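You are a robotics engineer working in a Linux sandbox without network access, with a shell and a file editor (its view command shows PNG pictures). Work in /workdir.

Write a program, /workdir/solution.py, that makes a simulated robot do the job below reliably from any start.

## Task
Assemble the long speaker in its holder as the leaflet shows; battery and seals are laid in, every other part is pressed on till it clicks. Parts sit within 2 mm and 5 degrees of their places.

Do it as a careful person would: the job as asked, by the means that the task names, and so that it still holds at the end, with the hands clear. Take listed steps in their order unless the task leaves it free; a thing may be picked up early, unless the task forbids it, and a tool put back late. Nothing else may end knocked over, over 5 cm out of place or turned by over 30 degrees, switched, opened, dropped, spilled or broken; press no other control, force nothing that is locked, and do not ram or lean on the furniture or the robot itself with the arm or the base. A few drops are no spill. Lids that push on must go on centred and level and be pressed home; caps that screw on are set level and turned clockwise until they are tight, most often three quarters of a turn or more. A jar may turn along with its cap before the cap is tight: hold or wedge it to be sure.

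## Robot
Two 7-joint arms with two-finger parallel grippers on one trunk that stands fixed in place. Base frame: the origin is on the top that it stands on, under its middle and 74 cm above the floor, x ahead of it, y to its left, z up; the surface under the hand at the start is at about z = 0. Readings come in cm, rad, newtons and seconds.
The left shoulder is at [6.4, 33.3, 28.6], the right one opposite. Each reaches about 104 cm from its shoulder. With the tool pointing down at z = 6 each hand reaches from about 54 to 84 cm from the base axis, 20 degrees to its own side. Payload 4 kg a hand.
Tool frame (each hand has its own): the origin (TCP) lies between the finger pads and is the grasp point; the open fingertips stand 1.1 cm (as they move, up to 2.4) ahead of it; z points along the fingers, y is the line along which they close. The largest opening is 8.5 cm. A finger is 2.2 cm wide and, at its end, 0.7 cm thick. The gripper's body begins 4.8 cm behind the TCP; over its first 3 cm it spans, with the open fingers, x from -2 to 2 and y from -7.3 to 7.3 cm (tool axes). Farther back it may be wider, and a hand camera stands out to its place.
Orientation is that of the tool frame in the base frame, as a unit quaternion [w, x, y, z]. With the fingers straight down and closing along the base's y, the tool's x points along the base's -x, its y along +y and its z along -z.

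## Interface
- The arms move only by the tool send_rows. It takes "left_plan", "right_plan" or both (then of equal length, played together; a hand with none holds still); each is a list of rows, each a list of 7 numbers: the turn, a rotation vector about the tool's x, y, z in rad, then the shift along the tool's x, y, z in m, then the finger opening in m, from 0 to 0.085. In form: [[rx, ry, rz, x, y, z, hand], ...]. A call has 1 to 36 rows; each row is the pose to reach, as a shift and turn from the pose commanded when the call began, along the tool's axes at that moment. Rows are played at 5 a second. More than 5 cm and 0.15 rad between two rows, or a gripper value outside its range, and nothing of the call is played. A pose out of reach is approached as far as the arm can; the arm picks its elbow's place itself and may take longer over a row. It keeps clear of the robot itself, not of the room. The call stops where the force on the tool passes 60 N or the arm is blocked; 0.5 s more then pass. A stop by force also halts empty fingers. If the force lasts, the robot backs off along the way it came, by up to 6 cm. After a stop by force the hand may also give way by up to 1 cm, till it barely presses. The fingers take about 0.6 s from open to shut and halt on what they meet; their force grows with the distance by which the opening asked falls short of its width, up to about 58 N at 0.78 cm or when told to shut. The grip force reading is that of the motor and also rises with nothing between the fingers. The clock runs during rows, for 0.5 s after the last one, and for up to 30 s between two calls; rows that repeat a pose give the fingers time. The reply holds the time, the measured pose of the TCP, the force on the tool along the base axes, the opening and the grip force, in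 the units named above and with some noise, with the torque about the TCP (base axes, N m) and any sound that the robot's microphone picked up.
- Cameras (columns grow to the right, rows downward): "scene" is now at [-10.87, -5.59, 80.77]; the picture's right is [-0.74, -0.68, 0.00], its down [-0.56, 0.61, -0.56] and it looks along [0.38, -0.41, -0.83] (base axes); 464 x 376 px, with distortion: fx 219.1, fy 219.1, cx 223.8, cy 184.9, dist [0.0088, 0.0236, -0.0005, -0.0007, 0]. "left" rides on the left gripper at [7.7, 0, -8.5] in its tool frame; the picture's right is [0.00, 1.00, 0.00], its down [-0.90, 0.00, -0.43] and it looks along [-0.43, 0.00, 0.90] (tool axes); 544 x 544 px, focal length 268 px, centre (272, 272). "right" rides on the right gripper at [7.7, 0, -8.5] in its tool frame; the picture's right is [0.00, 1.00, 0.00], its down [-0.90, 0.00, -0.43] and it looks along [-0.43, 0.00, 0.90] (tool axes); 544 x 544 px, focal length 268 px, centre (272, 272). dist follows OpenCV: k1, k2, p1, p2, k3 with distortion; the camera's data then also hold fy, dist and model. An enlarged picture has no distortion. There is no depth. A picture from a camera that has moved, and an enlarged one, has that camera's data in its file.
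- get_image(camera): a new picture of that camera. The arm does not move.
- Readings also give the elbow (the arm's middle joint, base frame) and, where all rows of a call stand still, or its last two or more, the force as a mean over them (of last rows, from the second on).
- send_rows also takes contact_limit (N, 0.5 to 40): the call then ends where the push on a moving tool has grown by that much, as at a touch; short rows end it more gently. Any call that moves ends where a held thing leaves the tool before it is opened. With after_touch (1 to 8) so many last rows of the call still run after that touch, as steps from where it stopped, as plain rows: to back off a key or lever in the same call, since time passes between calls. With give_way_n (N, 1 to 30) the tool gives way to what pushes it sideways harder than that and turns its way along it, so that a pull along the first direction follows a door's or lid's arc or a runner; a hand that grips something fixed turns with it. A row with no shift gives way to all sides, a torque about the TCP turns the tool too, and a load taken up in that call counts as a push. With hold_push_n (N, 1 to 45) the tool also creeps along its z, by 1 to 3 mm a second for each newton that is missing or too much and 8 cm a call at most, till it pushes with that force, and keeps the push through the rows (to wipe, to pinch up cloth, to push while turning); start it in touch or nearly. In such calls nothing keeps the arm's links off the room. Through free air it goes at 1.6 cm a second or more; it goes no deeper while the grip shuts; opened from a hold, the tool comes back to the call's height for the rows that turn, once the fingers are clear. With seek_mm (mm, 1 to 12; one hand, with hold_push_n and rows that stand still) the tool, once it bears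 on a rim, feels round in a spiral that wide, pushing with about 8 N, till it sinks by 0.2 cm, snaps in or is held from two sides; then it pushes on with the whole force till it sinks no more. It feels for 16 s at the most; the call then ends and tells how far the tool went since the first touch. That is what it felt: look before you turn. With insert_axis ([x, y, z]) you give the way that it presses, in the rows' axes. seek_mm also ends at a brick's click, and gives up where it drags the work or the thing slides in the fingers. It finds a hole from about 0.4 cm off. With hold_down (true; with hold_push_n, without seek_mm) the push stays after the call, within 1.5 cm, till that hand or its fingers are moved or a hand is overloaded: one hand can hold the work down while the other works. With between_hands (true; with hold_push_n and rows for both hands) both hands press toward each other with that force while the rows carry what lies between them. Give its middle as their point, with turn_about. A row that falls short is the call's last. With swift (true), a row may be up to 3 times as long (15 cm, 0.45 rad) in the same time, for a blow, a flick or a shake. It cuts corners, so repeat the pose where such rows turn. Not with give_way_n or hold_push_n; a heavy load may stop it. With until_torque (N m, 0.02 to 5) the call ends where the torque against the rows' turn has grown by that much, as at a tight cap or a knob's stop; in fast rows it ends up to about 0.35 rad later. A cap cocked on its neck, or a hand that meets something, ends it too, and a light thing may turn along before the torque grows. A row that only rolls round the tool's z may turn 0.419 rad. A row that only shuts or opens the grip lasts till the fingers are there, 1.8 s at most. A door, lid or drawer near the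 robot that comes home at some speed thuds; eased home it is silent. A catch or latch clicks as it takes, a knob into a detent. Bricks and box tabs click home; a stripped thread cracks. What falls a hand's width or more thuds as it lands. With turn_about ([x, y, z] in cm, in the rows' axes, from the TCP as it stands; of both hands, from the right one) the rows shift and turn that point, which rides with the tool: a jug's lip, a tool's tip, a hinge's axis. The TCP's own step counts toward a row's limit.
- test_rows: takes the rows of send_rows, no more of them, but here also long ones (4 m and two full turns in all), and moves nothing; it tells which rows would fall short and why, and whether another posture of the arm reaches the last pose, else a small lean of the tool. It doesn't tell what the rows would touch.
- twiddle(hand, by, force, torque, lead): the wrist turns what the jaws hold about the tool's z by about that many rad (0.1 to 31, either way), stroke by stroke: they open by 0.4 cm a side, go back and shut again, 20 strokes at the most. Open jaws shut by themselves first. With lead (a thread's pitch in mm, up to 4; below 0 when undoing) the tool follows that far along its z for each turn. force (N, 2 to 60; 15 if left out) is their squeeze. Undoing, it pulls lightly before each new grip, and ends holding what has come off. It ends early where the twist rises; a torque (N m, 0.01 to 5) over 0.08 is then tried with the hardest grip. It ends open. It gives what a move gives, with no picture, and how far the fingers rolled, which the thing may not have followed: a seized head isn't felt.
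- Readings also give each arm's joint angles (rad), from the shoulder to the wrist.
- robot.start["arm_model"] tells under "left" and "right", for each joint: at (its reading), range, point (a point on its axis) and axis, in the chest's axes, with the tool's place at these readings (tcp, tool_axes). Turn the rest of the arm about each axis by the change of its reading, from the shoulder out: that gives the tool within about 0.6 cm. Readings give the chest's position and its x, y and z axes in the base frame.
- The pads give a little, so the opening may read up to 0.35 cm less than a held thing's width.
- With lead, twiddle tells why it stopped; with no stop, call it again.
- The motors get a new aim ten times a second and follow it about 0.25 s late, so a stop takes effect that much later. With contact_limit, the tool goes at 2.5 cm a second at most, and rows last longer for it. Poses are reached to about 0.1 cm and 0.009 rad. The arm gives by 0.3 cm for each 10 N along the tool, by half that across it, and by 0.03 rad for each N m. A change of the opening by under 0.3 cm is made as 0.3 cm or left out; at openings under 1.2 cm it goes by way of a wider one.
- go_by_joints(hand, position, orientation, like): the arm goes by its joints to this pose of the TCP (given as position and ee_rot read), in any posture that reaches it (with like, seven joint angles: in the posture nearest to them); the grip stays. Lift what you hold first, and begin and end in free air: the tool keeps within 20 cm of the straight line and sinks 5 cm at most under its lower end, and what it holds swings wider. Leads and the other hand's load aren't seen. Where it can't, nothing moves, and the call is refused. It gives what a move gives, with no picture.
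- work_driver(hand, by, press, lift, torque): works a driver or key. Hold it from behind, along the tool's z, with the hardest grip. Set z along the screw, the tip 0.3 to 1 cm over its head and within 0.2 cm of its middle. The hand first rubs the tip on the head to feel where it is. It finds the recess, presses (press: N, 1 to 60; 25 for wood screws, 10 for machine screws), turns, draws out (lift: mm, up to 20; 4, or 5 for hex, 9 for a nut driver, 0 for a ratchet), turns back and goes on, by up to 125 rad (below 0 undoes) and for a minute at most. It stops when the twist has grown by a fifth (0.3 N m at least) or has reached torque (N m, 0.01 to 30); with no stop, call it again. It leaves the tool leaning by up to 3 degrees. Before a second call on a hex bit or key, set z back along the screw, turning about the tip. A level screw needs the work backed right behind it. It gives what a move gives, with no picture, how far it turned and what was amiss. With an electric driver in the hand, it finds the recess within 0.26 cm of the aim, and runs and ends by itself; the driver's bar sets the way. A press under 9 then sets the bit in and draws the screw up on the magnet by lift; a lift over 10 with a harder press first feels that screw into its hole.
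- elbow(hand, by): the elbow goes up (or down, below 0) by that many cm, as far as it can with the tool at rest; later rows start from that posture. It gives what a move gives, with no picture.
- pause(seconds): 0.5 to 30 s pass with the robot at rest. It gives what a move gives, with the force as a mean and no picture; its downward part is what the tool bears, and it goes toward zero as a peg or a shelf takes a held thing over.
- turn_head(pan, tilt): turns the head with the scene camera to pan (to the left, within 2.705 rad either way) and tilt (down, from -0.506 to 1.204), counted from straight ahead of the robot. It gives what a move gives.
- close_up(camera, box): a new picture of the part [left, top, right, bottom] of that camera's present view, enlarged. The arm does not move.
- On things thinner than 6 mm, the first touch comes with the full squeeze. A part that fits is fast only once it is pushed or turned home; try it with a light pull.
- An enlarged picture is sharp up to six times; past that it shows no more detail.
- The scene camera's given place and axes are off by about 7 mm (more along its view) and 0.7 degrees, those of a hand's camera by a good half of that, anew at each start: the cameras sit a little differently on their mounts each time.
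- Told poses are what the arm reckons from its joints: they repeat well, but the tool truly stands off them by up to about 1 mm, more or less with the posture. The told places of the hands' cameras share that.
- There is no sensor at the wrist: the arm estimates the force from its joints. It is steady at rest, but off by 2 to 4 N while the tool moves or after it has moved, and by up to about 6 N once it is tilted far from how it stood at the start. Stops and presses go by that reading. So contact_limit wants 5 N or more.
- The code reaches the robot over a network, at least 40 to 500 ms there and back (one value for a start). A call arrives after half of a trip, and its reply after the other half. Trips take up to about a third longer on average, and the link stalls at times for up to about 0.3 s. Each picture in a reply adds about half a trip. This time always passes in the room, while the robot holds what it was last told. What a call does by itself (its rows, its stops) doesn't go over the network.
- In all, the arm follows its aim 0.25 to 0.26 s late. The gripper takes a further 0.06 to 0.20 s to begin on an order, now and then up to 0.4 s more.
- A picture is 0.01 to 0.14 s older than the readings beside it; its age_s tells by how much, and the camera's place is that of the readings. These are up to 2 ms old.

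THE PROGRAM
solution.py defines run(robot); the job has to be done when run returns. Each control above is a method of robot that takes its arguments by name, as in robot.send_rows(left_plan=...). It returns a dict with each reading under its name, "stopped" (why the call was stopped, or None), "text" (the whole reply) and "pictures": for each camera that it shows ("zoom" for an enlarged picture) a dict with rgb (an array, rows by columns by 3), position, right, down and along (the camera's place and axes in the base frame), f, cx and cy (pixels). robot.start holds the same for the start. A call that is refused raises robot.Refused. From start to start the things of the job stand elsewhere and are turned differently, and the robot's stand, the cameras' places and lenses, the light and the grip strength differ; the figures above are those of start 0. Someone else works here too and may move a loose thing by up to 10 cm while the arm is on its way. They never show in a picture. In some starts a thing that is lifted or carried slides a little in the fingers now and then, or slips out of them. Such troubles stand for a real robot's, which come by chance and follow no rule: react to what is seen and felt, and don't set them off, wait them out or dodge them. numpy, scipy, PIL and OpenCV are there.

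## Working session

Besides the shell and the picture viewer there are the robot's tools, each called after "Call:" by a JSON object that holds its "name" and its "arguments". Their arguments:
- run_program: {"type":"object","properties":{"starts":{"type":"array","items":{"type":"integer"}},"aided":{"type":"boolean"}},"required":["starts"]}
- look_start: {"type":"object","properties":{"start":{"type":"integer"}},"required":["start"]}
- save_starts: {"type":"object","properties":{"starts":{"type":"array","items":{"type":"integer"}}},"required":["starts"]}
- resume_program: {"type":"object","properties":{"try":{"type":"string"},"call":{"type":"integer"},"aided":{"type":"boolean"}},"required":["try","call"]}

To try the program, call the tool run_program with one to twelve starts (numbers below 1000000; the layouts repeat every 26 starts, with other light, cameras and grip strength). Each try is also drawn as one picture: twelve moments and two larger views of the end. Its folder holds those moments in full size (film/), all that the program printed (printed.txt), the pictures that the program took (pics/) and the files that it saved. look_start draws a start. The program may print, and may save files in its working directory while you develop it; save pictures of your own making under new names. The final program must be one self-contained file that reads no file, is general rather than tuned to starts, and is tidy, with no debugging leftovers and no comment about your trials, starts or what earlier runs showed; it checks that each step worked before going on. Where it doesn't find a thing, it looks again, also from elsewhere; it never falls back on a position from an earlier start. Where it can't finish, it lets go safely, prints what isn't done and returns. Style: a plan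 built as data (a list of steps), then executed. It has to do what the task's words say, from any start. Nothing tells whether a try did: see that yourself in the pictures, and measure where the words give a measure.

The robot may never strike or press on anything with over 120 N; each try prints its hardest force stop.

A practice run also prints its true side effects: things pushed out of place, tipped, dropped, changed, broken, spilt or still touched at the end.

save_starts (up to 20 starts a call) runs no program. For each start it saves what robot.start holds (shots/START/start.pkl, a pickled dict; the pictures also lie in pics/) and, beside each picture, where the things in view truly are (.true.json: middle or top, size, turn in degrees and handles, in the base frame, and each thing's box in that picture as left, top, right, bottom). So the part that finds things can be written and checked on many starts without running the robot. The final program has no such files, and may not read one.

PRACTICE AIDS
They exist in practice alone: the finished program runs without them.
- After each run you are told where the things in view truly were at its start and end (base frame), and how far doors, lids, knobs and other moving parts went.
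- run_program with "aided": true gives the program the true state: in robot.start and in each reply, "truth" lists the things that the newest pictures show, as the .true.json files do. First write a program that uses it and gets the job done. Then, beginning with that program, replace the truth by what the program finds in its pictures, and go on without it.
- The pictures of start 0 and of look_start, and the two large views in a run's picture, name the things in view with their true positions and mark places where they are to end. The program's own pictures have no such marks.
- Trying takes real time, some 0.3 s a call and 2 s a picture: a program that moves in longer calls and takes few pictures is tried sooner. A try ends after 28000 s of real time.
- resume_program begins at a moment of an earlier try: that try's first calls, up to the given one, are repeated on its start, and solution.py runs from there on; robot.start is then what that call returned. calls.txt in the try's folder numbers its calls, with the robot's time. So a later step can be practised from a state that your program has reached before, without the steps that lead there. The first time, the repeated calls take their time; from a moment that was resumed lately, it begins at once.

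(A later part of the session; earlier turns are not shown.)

```bash
cd /workdir && cat src/a_geom.py src/b_models.py
```

```text
"""Assembles the long speaker in its holder, step by step as the leaflet shows.

Lengths are in cm and angles in rad unless a name says otherwise. A pose is a 4 x 4 matrix.
"""
from copy import copy
from dataclasses import dataclass, field, replace
from functools import cache, cached_property
from itertools import islice, product, takewhile

import cv2
import numpy as np
from scipy import fft
from scipy.spatial.transform import Rotation


# ---------------------------------------------------------------- poses

def turn(axis, angle):
    cos, sin = np.cos(angle), np.sin(angle)
    if axis == "y":
        return np.array([[cos, 0, sin], [0, 1, 0], [-sin, 0, cos]])
    return np.array([[cos, -sin, 0], [sin, cos, 0], [0, 0, 1]])


def pose(position=(0, 0, 0), axes=None):
    result = np.eye(4)
    result[:3, 3] = position
    if axes is not None:
        result[:3, :3] = axes
    return result


def flat_pose(x, y, z, yaw):
    return pose((x, y, z), turn("z", yaw))


def nudge(step):
    """The pose for a step (x, y, z, rotation vector)."""
    return pose(step[:3], Rotation.from_rotvec(step[3:]).as_matrix())


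def step_of(frame):
    return np.r_[frame[:3, 3], Rotation.from_matrix(frame[:3, :3]).as_rotvec()]


def inverse(frame):
    return pose(-frame[:3, :3].T @ frame[:3, 3], frame[:3, :3].T)


def carry(frame, points):
    return np.asarray(points, float) @ frame[:3, :3].T + frame[:3, 3]


def shifted(frame, by):
    return pose(frame[:3, 3] + by, frame[:3, :3])


def at_height(frame, height):
    return pose((*frame[:2, 3], height), frame[:3, :3])


def on_table(frame):
    return flat_pose(*frame[:2, 3], 0, yaw_of(frame))


def yaw_of(frame):
    return np.arctan2(frame[1, 0], frame[0, 0])


def tilt_of(frame):
    return np.arccos(np.clip(frame[2, 2], -1, 1))


def angle_between(first, second):
    return np.linalg.norm(step_of(inverse(first) @ second)[3:])


def turned_about(frame, point, rotation):
    """The frame after a turn, given as a rotation vector, about a point of its own."""
    centre = carry(frame, point)
    return nudge(np.r_[centre, rotation]) @ shifted(frame, -centre)


def facing(direction):
    """Axes whose z points in the direction, and whose y is level."""
    return turn("z", np.arctan2(direction[1], direction[0])) @ turn("y", np.arctan2(np.hypot(*direction[:2]), direction[2]))


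def gap(first, second):
    """The distance between two poses, seen from above."""
    return np.linalg.norm(first[:2, 3] - second[:2, 3])


def unit(vectors):
    return vectors / np.maximum(np.linalg.norm(vectors, axis=-1, keepdims=True), 1e-9)


# ---------------------------------------------------------------- shapes

UP = np.array([0.0, 0.0, 1.0])


@dataclass(frozen=True)
class Block:
    """An upright prism over a rectangle with round corners; holes are blocks taken out of it."""
    x: float
    y: float
    length: float
    width: float
    foot: float
    top: float
    corner: float = 0.0
    bevel: float = 0.0
    holes: tuple = ()
    edges: str = "top foot side"
    colour: str = ""

    def moved(self, x, y, z):
        return replace(self, x=self.x + x, y=self.y + y, foot=self.foot + z, top=self.top + z,
                       holes=tuple(hole.moved(x, y, z) for hole in self.holes))

    @property
    def low(self):
        return np.array([self.x - self.length / 2, self.y - self.width / 2, self.foot])

    @property
    def high(self):
        return np.array([self.x + self.length / 2, self.y + self.width / 2, self.top])

    def outside(self, points):
        """How far points lie outside the outline, seen from above."""
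        a = np.abs(points[..., 0] - self.x) - self.length / 2 + self.corner
        b = np.abs(points[..., 1] - self.y) - self.width / 2 + self.corner
        side = np.hypot(np.maximum(a, 0), np.maximum(b, 0)) + np.minimum(np.maximum(a, b), 0) - self.corner
        for hole in self.holes:
            side = np.maximum(side, -hole.outside(points))
        return side

    def distance(self, points):
        side = self.outside(points)
        level = np.maximum(self.foot - points[..., 2], points[..., 2] - self.top)
        return np.hypot(np.maximum(side, 0), np.maximum(level, 0)) + np.minimum(np.maximum(side, level), 0)

    def hides(self, eye, points, grow=-0.02):
        """Which of the points the block hides from the eye."""
        rays = eye - points + 1e-9
        a, b = (self.low - grow - points) / rays, (self.high + grow - points) / rays
        enter = np.maximum(np.minimum(a, b).max(1), 0.004)
        leave = np.minimum(np.maximum(a, b).min(1), 1.0)
        hidden = enter < leave
        along = enter[hidden, None] + (leave - enter)[hidden, None] * np.linspace(0.01, 0.99, 7)
        inner = points[hidden, None] + along[..., None] * rays[hidden, None]
        hidden[hidden] = (self.outside(inner) < grow).any(1)
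        return hidden

    def outline(self, spacing):
        """Points round the outline, with their outward normals."""
        half = np.array([self.length, self.width]) / 2 - self.corner
        corners = half * np.array([[1, 1], [-1, 1], [-1, -1], [1, -1]])
        points, angles = [], []
        for k in range(4):
            start, end = corners[k - 1], corners[k]
            for t in spread(np.linalg.norm(end - start), spacing):
                points.append(start + (end - start) * t)
                angles.append(k * np.pi / 2)
            for t in spread(self.corner * np.pi / 2, spacing):
                points.append(end)
                angles.append((k + t) * np.pi / 2)
        normals = np.c_[np.cos(angles), np.sin(angles), np.zeros(len(angles))]
        return np.c_[np.reshape(points, (-1, 2)) + (self.x, self.y), normals[:, 2]] + self.corner * normals, normals

    def skin(self, spacing):
        """Points all over the block's surface."""
        heights = np.linspace(self.foot, self.top, int((self.top - self.foot) / spacing) + 2)
        faces = grid(self.low, self.high, (spacing, spacing, 99))
        return np.vstack([faces[self.outside(faces) <= 0], *(self.outline(spacing)[0] + height * UP for height in heights)])

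    def edge_samples(self, spacing, sign=1):
        """Rows of (core point, one face's normal, the other's, radius) along the block's edges."""
        points, normals = self.outline(spacing)
        normals = normals * sign
        rows = []
        for name, level, face in (("top", self.top, UP), ("foot", self.foot, -UP)):
            if name in self.edges:
                core = points + level * UP - self.bevel * (normals + face)
                rows.append(np.c_[core, normals, np.tile(np.r_[face, self.bevel], (len(core), 1))])
        if "side" in self.edges and sign > 0:
            radius, height = max(self.corner, self.bevel), self.top - self.foot - 2 * self.bevel
            for a, b in ((1, 1), (-1, 1), (-1, -1), (1, -1)):
                x, y = self.x + a * (self.length / 2 - radius), self.y + b * (self.width / 2 - radius)
                for t in spread(height, spacing):
                    rows.append([[x, y, self.foot + self.bevel + t * height, a, 0, 0, 0, b, 0, radius]])
        rows += [hole.edge_samples(spacing, -1) for hole in self.holes]
        return np.vstack(rows) if rows else np.zeros((0, 10))


def spread(length, spacing):
    count = int(length / spacing + 0.4321)
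    return (np.arange(count) + 0.5) / max(count, 1)


def grid(low, high, spacing):
    """Points that fill a box up to its sides, no farther apart than the spacing."""
    counts = np.ceil((high - low) / spacing).astype(int) + 1
    return np.stack(np.meshgrid(*map(np.linspace, low, high, counts)), axis=-1).reshape(-1, 3)


def rod(x, y, diameter, foot, top, **rest):
    return Block(x, y, diameter, diameter, foot, top, diameter / 2, **rest)


class Shape:
    """A body made of blocks, with its edges sampled at a spacing."""

    def __init__(self, spacing, *blocks):
        self.spacing, self.blocks = spacing, blocks
        self.samples = np.vstack([block.edge_samples(spacing) for block in blocks])
        self.low, self.high = np.min([block.low for block in blocks], 0), np.max([block.high for block in blocks], 0)
        self.middle = (self.low + self.high) / 2
        self.corners = grid(self.low, self.high, 999)
        self.radius = np.linalg.norm(self.high - self.low) / 2
        self.box = Block(*self.middle[:2], *(self.high - self.low)[:2], self.low[2], self.high[2])

    def distance(self, points):
        return np.min([block.distance(points) for block in self.blocks], axis=0)

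    def hides(self, eye, points, grow=-0.02):
        hidden = self.box.hides(eye, points, max(grow, 0.01))
        if hidden.any():
            hidden[hidden] = np.any([block.hides(eye, points[hidden], grow) for block in self.blocks], axis=0)
        return hidden

    @cached_property
    def hull(self):
        return Shape(50.0, self.box)

    @cached_property
    def sketch(self):
        """The shape with every edge that a picture might show, clear or not."""
        return Shape(self.spacing, *(replace(block, edges="top foot side") for block in self.blocks))

    @cached_property
    def skin(self):
        return np.vstack([block.skin(max(self.radius / 30, 0.14)) for block in self.blocks])

    @cached_property
    def paint(self):
        """For each colour, points on the faces that have it."""
        return {colour: np.vstack([block.skin(self.radius / 12) for block in self.blocks if block.colour == colour])
                for colour in {block.colour for block in self.blocks} - {""}}

    def edges_seen(self, eye):
        """Points and directions of the edges that an eye (in the shape's frame) sees."""
        core, first, second = self.samples[:, :3], self.samples[:, 3:6], self.samples[:, 6:9]
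        radius = self.samples[:, 9]
        sight, along, middle = unit(eye - core), np.cross(first, second), unit(first + second)
        faces = ((first * sight).sum(1) > 0).astype(int) + ((second * sight).sum(1) > 0)
        grazing = unit(np.cross(along, sight))
        grazing *= np.sign((grazing * middle).sum(1, keepdims=True))
        points = core + radius[:, None] * np.where(faces[:, None] == 1, grazing, middle)
        keep = (faces == 1) | (faces == 2) & (radius < 0.13)
        keep[keep] = ~self.hides(eye, points[keep] + 0.02 * sight[keep], -0.02 - self.blocks[0].bevel / 3)
        return points[keep], along[keep]


# ---------------------------------------------------------------- the speaker and its parts

BOTH = (1, -1)
ALONG, ACROSS = 0.0, np.pi / 2


@dataclass(frozen=True)
class Grip:
    """Where the fingers take a part: at (x, y), closing in a direction, on faces between two heights.

    They let go by opening by the slack and sliding along x. A grip that cannot seat the part only moves it.
    """
    x: float
    direction: float
    width: float
    low: float
    high: float
    slack: float = 0.5
    squeeze: float = 0.4
    slide: float = 0.0
    drop: float = 0.0
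    seats: bool = True
    y: float = 0.0
    cost: float = 0.0


def tips(x, opening, height, *directions):
    """Ways to set the fingertips on top of a part."""
    return tuple(Grip(x, direction, opening, height, height + 0.05, slack=0) for direction in directions)


@dataclass(frozen=True, eq=False)
class Kind:
    """A kind of part; it looks the same in so many turns about its upright axis, and if reversible upside down too."""
    name: str
    shape: Shape
    turns: int
    grips: tuple
    presses: tuple
    reversible: bool = False


ROUND = 24

FITTINGS = Shape(
    0.08,
    *(Block(x, 0, 0.25, 1.6, 1.2, 1.9, edges="top") for x in (-8.375, -1.625)),
    *(Block(x, 1.3 * side, 0.8, 0.3, 1.2, 1.9, edges="top") for x in (-7.2, -3.6) for side in BOTH),
    *(rod(x, 1.7 * side, 0.8, 1.2, 1.8, edges="top") for x in (1.2, 6.4, 8.4) for side in BOTH))

CAVITY = Block(0, 0, 18.4, 5, 1.2, 4.8, 0.2, edges="top")
THICK_WALLS = Shape(50.0, Block(0, 0, 24, 11, 0, 4.8, holes=(CAVITY,)))

SHELL = Shape(
    0.12,
    Block(0, 0, 19, 5.6, 0.8, 4.8, 0.5, edges="top", holes=(CAVITY,)),
    Block(0, 0, 19, 5.6, 0.8, 1.2, 0.5, edges=""),
    *FITTINGS.blocks)

HOLDER = Shape(
    0.2,
    Block(0, 0, 23.6, 9.6, 0, 0.8, edges="top"),
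    *(Block(6.5 * end, 3.41 * side, 2.95, 1.15, 0.8, 2.6, bevel=0.15, colour="blue") for end in BOTH for side in BOTH),
    *(Block(10.11 * end, 0, 1.15, 2.95, 0.8, 2.6, bevel=0.15, colour="blue") for end in BOTH),
    *(rod(11 * end, 4 * side, size, 0.8, 0.85, edges="") for size in (0.25, 0.75) for end in BOTH for side in BOTH))

SHELL_IN_HOLDER = Shape(0.15, *SHELL.blocks, *HOLDER.blocks)

BATTERY = Kind("battery", Shape(
    0.08,
    Block(0, 0, 6.4, 2.2, 0, 1.6, 0.3, 0.3, colour="blue"),
    *(Block(2.4 * end, 0, 0.002, 2.22, 0.3, 1.3, edges="side") for end in BOTH),
    *(Block(2.4 * end, 0, 0.002, 1.7, 1.5, 1.62, edges="top") for end in BOTH)),
    2, (Grip(2.75, ACROSS, 2.2, 0.8, 1.6, slack=0.1, slide=2.3),
        Grip(0, ACROSS, 2.2, 0.3, 1.4, seats=False), Grip(0, ALONG, 6.4, 0.3, 1.4, seats=False),
        Grip(0, ALONG, 6.4, 0.8, 1.6, seats=False)),
    tips(0, 0, 1.6, ALONG, ACROSS), reversible=True)

CLIP = Kind("clip", Shape(
    0.05,
    Block(0, 0, 1.4, 2.9, 1.0, 1.3, bevel=0.06, edges="top side", colour="white"),
    Block(0, 0, 1.4, 2.3, 1.0, 1.3, edges="foot"),
    *(Block(0, 1.3 * side, 1.4, 0.3, 0, 1.0, edges="foot side") for side in BOTH)),
    2, (Grip(0, ALONG, 1.4, 0.62, 1.3, drop=0.3), Grip(0, ACROSS, 2.9, 0.5, 1.3, seats=False, cost=1)),
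    tips(0, 0, 1.3, ALONG, ACROSS))

BOARD = Kind("board", Shape(
    0.08,
    Block(0, 0, 8.2, 4.4, 0, 0.16, colour="green",
          holes=(rod(-3.6, -1.7, 0.47, 0, 0.16, edges="top"), rod(1.6, 1.7, 0.47, 0, 0.16, edges="top"))),
    Block(-2.7, 0, 1.8, 0.8, 0.16, 0.56),
    *(Block(0.2 + 0.3525 * fin, 0, 0.19, 1.6, 0.16, 1.56, edges="top") for fin in range(-2, 3)),
    *(Block(2.8, y, 1.2, 1.2, 0.16, 0.86, edges="top") for y in (1.1, -1.5)),
    rod(2.8, 1.1, 0.6, 0.86, 4.35, bevel=0.12, edges="top side"),
    rod(2.8, -1.5, 0.6, 0.86, 4.15, bevel=0.12, edges="top side"),
    *(rod(x, y, 0.56, 0.16, 0.86, edges="top") for x, y in ((-1.2, 1.6), (-0.4, 1.7), (0.4, -1.7)))),
    1, (Grip(0.2, ACROSS, 1.6, 0.96, 1.56, slack=0.4), Grip(0.2, ALONG, 1.6, 0.96, 1.56, slack=0.4)),
    tips(0.2, 0, 1.56, ALONG, ACROSS))

MODULE = Kind("module", Shape(
    0.05,
    Block(0, 0, 2.4, 1.4, 0.4, 0.6, edges="top side", colour="red"),
    Block(0, 0, 2.4, 0.9, 0.4, 0.5, edges="foot"),
    *(Block(0, 0.575 * side, 2.4, 0.25, 0, 0.4, edges="foot side") for side in BOTH),
    Block(0, 0, 1.6, 1.15, 0.6, 1.0, edges="top side")),
    2, (Grip(0, ACROSS, 1.4, 0.03, 0.6), Grip(0, ALONG, 2.4, 0.03, 0.6, seats=False)),
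    tips(0, 0, 1.0, ALONG, ACROSS))

BAFFLE = Kind("baffle", Shape(
    0.1,
    Block(0, 0, 19, 5.6, 0.6, 1.0, 0.5, colour="black",
          holes=(*(rod(x, 0, 3.3, 0.6, 1.0, edges="foot") for x in (-6.6, 2.8)), rod(-1.9, 0, 2.85, 0.6, 1.0),
                 *(rod(7.6, y, 0.78, 0.6, 1.0) for y in (1.1, -1.5)))),
    *(rod(x, 0, 3.6, 1.0, 1.35, edges="top", holes=(rod(x, 0, 3.3, 1.0, 1.35, edges="top"),)) for x in (-6.6, 2.8)),
    *(rod(x, 2.3 * side, 0.32, 1.0, 1.7, edges="") for x in (-9, 5.2) for side in BOTH),
    *(Block(0, 2.325 * side, 17, 0.25, 0, 0.6, edges="") for side in BOTH)),
    1, (Grip(0.3, ACROSS, 5.6, 0.45, 1.0, slack=0.8),
        *(Grip(5 * end, ACROSS, 5.6, 0.3, 1.0, seats=False, cost=3) for end in BOTH)),
    tips(0.3, 3.8, 1.0, ACROSS))

SEAL = Kind("seal", Shape(
    0.06,
    rod(0, 0, 4.4, 0, 0.4, colour="orange", holes=(rod(0, 0, 3.7, 0, 0.4),))),
    ROUND, (Grip(1.88, ALONG, 0.65, -0.06, 0.4, slack=0.7, squeeze=0.65, drop=0.42),),
    tips(0, 3.4, 0.4, ALONG), reversible=True)

DRIVER = Kind("driver", Shape(
    0.06,
    rod(0, 0, 4.4, 1.87, 2.37, colour="black"),
    rod(0, 0, 3.22, 2.37, 2.4, edges="top", holes=(rod(0, 0, 2.5, 2.36, 2.38, edges="top"),)),
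    rod(0, 0, 1.0, 2.37, 2.45, edges="", colour="copper"),
    rod(0, 0, 3.2, 1.6, 1.87, edges="foot"),
    rod(0, 0, 2.7, 1.3, 1.6, edges=""),
    rod(0, 0, 2.2, 0, 1.3, edges="foot side")),
    ROUND, (Grip(0, ALONG, 4.4, 1.75, 2.37),), tips(0, 3.3, 2.37, ALONG))

DISC = Kind("bass disc", Shape(
    0.06,
    rod(0, 0, 3.6, 0.5, 0.9, colour="black"),
    rod(0, 0, 2.2, 0.9, 1.6, bevel=0.08, edges="top side"),
    rod(0, 0, 2.75, 0, 0.5)),
    ROUND, (Grip(0, ALONG, 2.2, 1.0, 1.55),), tips(0, 0, 1.6, ALONG))

BUTTON = Kind("button", Shape(0.04, rod(0, 0, 1.4, 0, 1.1, bevel=0.08, colour="orange")),
              ROUND, (Grip(0, ALONG, 1.4, 0.25, 1.05),), tips(0, 0, 1.1, ALONG), reversible=True)

KNOB = Kind("knob", Shape(0.05, rod(0, 0, 1.97, 0, 1.5, bevel=0.1, colour="black")),
            ROUND, (Grip(0, ALONG, 2.0, 0.4, 1.45),), tips(0, 0, 1.5, ALONG))

GRILLE = Kind("grille", Shape(
    0.1,
    Block(0, 0, 15.2, 5.6, 0, 1.6, 0.5, colour="white", holes=(Block(0, 0, 14.36, 4.76, 1.5, 1.6, edges="top"),)),
    Block(0, 0, 14.36, 4.76, 1.3, 1.5, edges="", colour="black")),
    2, (Grip(0, ACROSS, 5.6, 0.4, 1.6, slack=0.8),
        *(Grip(x, ACROSS, 5.6, 0.3, 1.6, seats=False, cost=3) for x in (3, 5.8))),
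    tips(0, 4.4, 1.6, ACROSS))

KINDS = GRILLE, BAFFLE, BOARD, BATTERY, SEAL, DRIVER, DISC, MODULE, BUTTON, KNOB, CLIP


# ---------------------------------------------------------------- the gripper

WIDE_OPEN = 8.5
DOWN = np.diag([-1.0, 1.0, -1.0])
MOUNT = pose((7.7, 0, -8.44), Rotation.from_euler("zy", (np.pi / 2, -0.4459)).as_matrix())


def tip_ahead(opening):
    """How far the fingertips stand ahead of the tool's origin."""
    return np.sqrt(33.05 - (opening / 2 - 0.57) ** 2) - 3.3


@cache
def gripper_shape(opening):
    """What the gripper hides from its own camera."""
    half, tip = opening / 2, tip_ahead(opening)
    fingers = [Block(0, side * (half + inner + thick / 2), wide, thick, tip - foot, tip - top, edges="")
               for side in BOTH
               for wide, inner, thick, top, foot in ((2.2, 0, 0.7, 0, 3.8), (1.5, 0.7, 0.7, 0.6, 3.8),
                                                     (2.8, 0.1, 3.4, 3.7, 6.5), (4.0, -0.3, 4.5, 5.5, 9.0))]
    return Shape(1.0, *fingers, Block(0, 0, 2.4, 8, -12, -4.8, edges=""), rod(0, 0, 7.6, -12, -7.2, edges=""))


@cache
def gripper_balls(opening):
    """Balls (x, y, z, radius) in the tool's frame that cover the hand and keep it clear of things."""
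    half, tip = opening / 2, tip_ahead(opening)
    pads = [(x, y, back, 0) for x in np.linspace(-1.1, 1.1, 5) for y in (0.12, 0.72) for back in (0, 0.5, 1.2, 2.0, 3.0)]
    carriers = [(x, 1.33, back, 0) for x in (-0.75, 0, 0.75) for back in (1.0, 1.7, 2.4, 3.1, 3.7)]
    knuckles = [(x, y, back, radius) for x in (-0.5, 0.5)
                for y, back, radius in ((1.2, 4.7, 0.9), (2.3, 5.3, 1.1), (2.0, 7.0, 1.8), (1.5, 9.0, 2.0))]
    fingers = [(x, side * (half + y), tip - back, radius) for x, y, back, radius in pads + carriers + knuckles
               for side in BOTH]
    body = [(0, 0, -7.3, 2.6), (0, 4.6, -9.5, 2.6), (0, -4.6, -9.5, 2.6), (8.2, 0, -9.8, 3.6), (5, 0, -12.5, 3.0),
            *((0, 0, -z, 4.8) for z in (12, 16, 20, 24, 28, 31))]
    return np.array(fingers + body)


class FingerEdges:
    """Edges of the wide open gripper that its own camera sees."""
    LINES = (((1.1, 4.88, -2.5), (1.1, 4.88, 0.4)), ((1.1, 4.39, -2.5), (1.1, 4.39, 0.4)),
             ((-1.1, 4.25, -2.4), (-1.1, 4.25, 0.4)), ((1.1, 4.45, -2.62), (1.1, 4.8, -2.62)),
             ((0.95, 4.4, 0.94), (0.95, 4.8, 0.94)), ((1.13, 0.85, -4.87), (1.13, 1.4, -4.87)),
             ((1.13, 0.1, -5.045), (1.13, 0.7, -4.895)))

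    def __init__(self):
        ends = np.array([np.multiply(line, (1, side, 1)) for line in self.LINES for side in BOTH])
        share = np.linspace(0, 1, 16)[:, None, None]
        self.points = (ends[:, 0] * (1 - share) + ends[:, 1] * share).reshape(-1, 3)
        self.directions = np.tile(unit(ends[:, 1] - ends[:, 0]), (len(share), 1))

    def edges_seen(self, eye):
        return self.points, self.directions
```

```bash
cd /workdir && cat src/c_vision.py
```

```text
# ---------------------------------------------------------------- fitting shapes to pictures

def camera_pose(picture):
    left, _, right = np.linalg.svd(np.c_[picture["right"], picture["down"], picture["along"]])
    return pose(picture["position"], left @ right)


class View:
    """A picture with its camera's pose, and the known (shape, frame) pairs that may hide things in it."""

    def __init__(self, picture, camera, known=()):
        self.rgb, self.camera, self.known, self.mask = picture["rgb"], camera, list(known), None
        self.eye, self.size = camera[:3, 3], np.array(self.rgb.shape[1::-1])
        self.focal, self.centre = picture["f"], np.array([picture["cx"], picture["cy"]]) - 0.5
        self.tone = np.log(cv2.GaussianBlur(self.rgb.astype(np.float32), (0, 0), 0.8) + 20)

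    def among(self, things):
        """The same view with more things known."""
        view = copy(self)
        view.known, view.mask = self.known + list(things), None
        return view

    def depth(self, points):
        return np.maximum((points - self.eye) @ self.camera[:3, 2], 1e-3)

    def project(self, points):
        return self.centre + self.focal * ((points - self.eye) @ self.camera[:3, :2]) / self.depth(points)[..., None]

    def shows(self, points):
        pixels = self.project(points)
        seen = ((pixels > 4) & (pixels < self.size - 5)).all(1)
        for shape, frame in self.known:
            back = inverse(frame)
            seen[seen] = ~shape.hides(carry(back, self.eye), carry(back, points[seen]), 0.06)
        return seen

    def edges(self, shape, frame):
        """The shape's visible edge points, their pixels and the edges' normals in the picture."""
        points, directions = shape.edges_seen(carry(inverse(frame), self.eye))
        points, directions = carry(frame, points), directions @ frame[:3, :3].T
        seen = self.shows(points)
        points, pixels = points[seen], self.project(points[seen])
        tangents = unit(self.project(points + 1e-3 * directions[seen]) - pixels)
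        return points, pixels, tangents[:, ::-1] * (-1, 1)

    def unexplained(self, pixels):
        """Which of the pixels are away from the edges of the known things."""
        if self.mask is None:
            self.mask = np.ones(self.tone.shape[:2], np.float32)
            for shape, frame in self.known:
                points = carry(frame, shape.sketch.edges_seen(carry(inverse(frame), self.eye))[0])
                points = points[self.shows(points + 0.2 * unit(self.eye - points))]
                for pixel, depth in zip(np.rint(self.project(points)).astype(int).tolist(), self.depth(points)):
                    cv2.circle(self.mask, pixel, round(0.16 * self.focal / depth), 0, -1)
        return sample(self.mask, pixels) > 0.5

    def support(self, shape, frame):
        """The normals of the shape's unexplained edge points, how well each is borne out, and their share of all."""
        points, pixels, normals = self.edges(shape, frame)
        fresh = self.unexplained(pixels[None])[0] if len(points) else []
        if sum(fresh) < 6:
            return np.zeros((0, 2)), np.zeros(0), 0.0
        weights = self.nearest_edges(pixels[fresh], normals[fresh], max(0.02 * self.focal / np.median(self.depth(points)), 1))[1]
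        return normals[fresh], 3 * weights / (1 + 2 * weights), sum(fresh) / len(shape.edges_seen(carry(inverse(frame), self.eye))[0])

    def evidence(self, shape, frame):
        """How much of the shape the unexplained edges bear out, from 0 to 1, in the direction where that is least."""
        normals, weights, share = self.support(shape, frame)
        expected = normals.T @ normals + 0.03 * max(len(normals), 1) * np.eye(2)
        return np.linalg.eigvals(np.linalg.solve(expected, (normals.T * weights) @ normals)).real.min() * min(share / 0.6, 1)

    def spot_behind(self, pixel):
        """Where the line of sight through a pixel meets the table or a known thing."""
        ray = self.camera[:3, :3] @ np.r_[(pixel - self.centre) / self.focal, 1]
        points = np.linspace(self.eye, self.eye + ray * self.eye[2] / max(-ray[2], 0.2), 200)[10:]
        inside = np.any([shape.distance(carry(inverse(frame), points)) < 0.2 for shape, frame in self.known], axis=0)
        return points[inside.argmax() if inside.any() else -1]

    def apart(self, shape, first, second):
        """How far apart the shape looks in two frames."""
        points = [carry(frame, shape.corners) for frame in (first, second)]
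        pixels = np.linalg.norm(self.project(points[0]) - self.project(points[1]), axis=1)
        return (pixels * self.depth(points[0])).mean() / self.focal

    def nearest_edges(self, pixels, normals, reach):
        """For each pixel, the way along its normal to the likeliest edge, and that edge's weight."""
        span = int(3 * reach) + 3
        steps = np.arange(-span, span + 0.1, 0.5)
        line = pixels[:, None] + steps[:, None] * normals[:, None]
        aside = normals[:, None, ::-1] * (-1, 1)
        profile = np.mean([sample(self.tone, line + k * aside) for k in range(-2, 3)], axis=0)
        slope, steps = np.linalg.norm(profile[:, 4:] - profile[:, :-4], axis=2) / 2, steps[3:-3]
        before, here, after = slope[:, :-2], slope[:, 1:-1], slope[:, 2:]
        weight = (here >= before) * (here > after) * (here > 0.012) * here / (here + 0.06)
        weight = weight * np.exp(-steps ** 2 / (2 * reach ** 2))
        best = np.arange(len(pixels)), weight.argmax(1)
        bend = np.minimum(before[best] - 2 * here[best] + after[best], -1e-9)
        return steps[best[1]] + 0.5 * np.clip(0.5 * (before[best] - after[best]) / bend, -1, 1), weight[best]

    def agreement(self, shape, frame, pivot, steps, grain):
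        """How well the shape's edges lie along those in the picture after each of the pivot's steps."""
        points, _, normals = self.edges(shape, frame)
        if len(points) < 3:
            return np.zeros(len(steps))
        few = slice(None, None, len(points) // 160 + 1)
        local, blur = carry(inverse(pivot), points[few]), grain * self.focal / np.median(self.depth(points))
        moved = carry(pivot, local @ Rotation.from_rotvec(steps[:, 3:]).as_matrix().transpose(0, 2, 1) + steps[:, None, :3])
        pixels = self.project(moved).clip(0, self.size - 1)
        low, high = np.maximum(pixels.min((0, 1)) - 8, 0).astype(int), (pixels.max((0, 1)) + 8).astype(int)
        field = cv2.GaussianBlur(edge_field(self.tone[low[1]:high[1], low[0]:high[0]]), (0, 0), max(blur, 0.5))
        return (sample(field, pixels - low) * doubled(normals[few])).sum(2).mean(1)


def sample(image, pixels):
    return cv2.remap(image, pixels.astype(np.float32), None, cv2.INTER_LINEAR, borderMode=cv2.BORDER_REPLICATE)


def doubled(directions):
    """Directions in a plane with their angles doubled, so that opposite ones are the same."""
    x, y = directions[..., 0], directions[..., 1]
    return np.stack([x * x - y * y, 2 * x * y], axis=-1)


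def edge_field(tone):
    """For each pixel, the doubled normal of the edge through it, as long as the edge is clear (up to 1)."""
    slopes = np.stack([cv2.Sobel(tone, cv2.CV_32F, *order, scale=1 / 8) for order in ((1, 0), (0, 1))], axis=-1)
    strength = np.sqrt((slopes ** 2).sum((2, 3)))
    return doubled(slopes).sum(2) / (strength * (strength + 0.08) + 1e-9)[..., None]


@dataclass
class Fit:
    frame: np.ndarray
    match: float


SCATTER = np.random.default_rng(0).normal(size=(5000, 6))


def find(views, shape, frame, leeway, pivot=None, grain=0.06):
    """The best fit from the frame itself and from the likeliest of many poses round it."""
    pivot = frame if pivot is None else pivot
    steps, starts = SCATTER * leeway, [np.zeros(6)]
    scores = sum(view.agreement(shape, frame, pivot, steps, grain) for view in views)
    for _ in range(3):
        starts.append(steps[scores.argmax()])
        scores[np.linalg.norm((steps - starts[-1]) * (1, 1, 1, 3, 3, 3), axis=1) < 3 * grain] = -1
    return max((fit(views, shape, frame, leeway, pivot, 2 * grain, start) for start in starts), key=lambda found: found.match)


def fit(views, shape, frame, leeway, pivot=None, reach=0.15, step=(0, 0, 0, 0, 0, 0)):
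    """Moves the frame, beginning with the step, till the shape's edges lie on those in the views.

    The leeway tells how far it is likely to move along and about the pivot's axes.
    """
    pivot = frame if pivot is None else pivot
    held, stiffness = inverse(pivot) @ frame, np.diag(1 / np.maximum(leeway, 1e-5) ** 2)
    step, match = np.array(step, float), 0.0
    for width in np.geomspace(reach, 0.02, 5).tolist() + [0.02]:
        now = pivot @ nudge(step)
        rows = np.vstack([edge_rows(view, shape, now @ held, now, width) for view in views])
        if len(rows) < 12:
            return Fit(frame, 0.0)
        slopes, gaps, scales, weights = rows[:, :6], rows[:, 6], rows[:, 7], rows[:, 8]
        change = np.zeros(6)
        for _ in range(4):
            trust = weights / (1 + ((gaps - slopes @ change) / scales) ** 2) * 40 / len(rows) / (scales / 2) ** 2
            change = np.linalg.solve((slopes.T * trust) @ slopes + stiffness, (slopes.T * trust) @ gaps - stiffness @ step)
        step, match = step + change, weights.mean()
    return Fit(pivot @ nudge(step) @ held, match)


def edge_rows(view, shape, frame, pivot, width):
    """For each edge point: its slopes by a step of the pivot, its gap, the gap's scale and a weight."""
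    points, pixels, normals = view.edges(shape, frame)
    if len(points) < 3:
        return np.zeros((0, 9))
    pixel_size = view.depth(points) / view.focal
    reach = max(width / np.median(pixel_size), 1.0)
    gaps, weights = view.nearest_edges(pixels, normals, reach)
    outward = ((pixels - view.centre) * normals).sum(1) / view.focal
    slopes = np.c_[normals, -outward] @ view.camera[:3, :3].T @ pivot[:3, :3]
    return np.c_[slopes, np.cross(carry(inverse(pivot), points), slopes), gaps * pixel_size, reach * pixel_size, weights]
```

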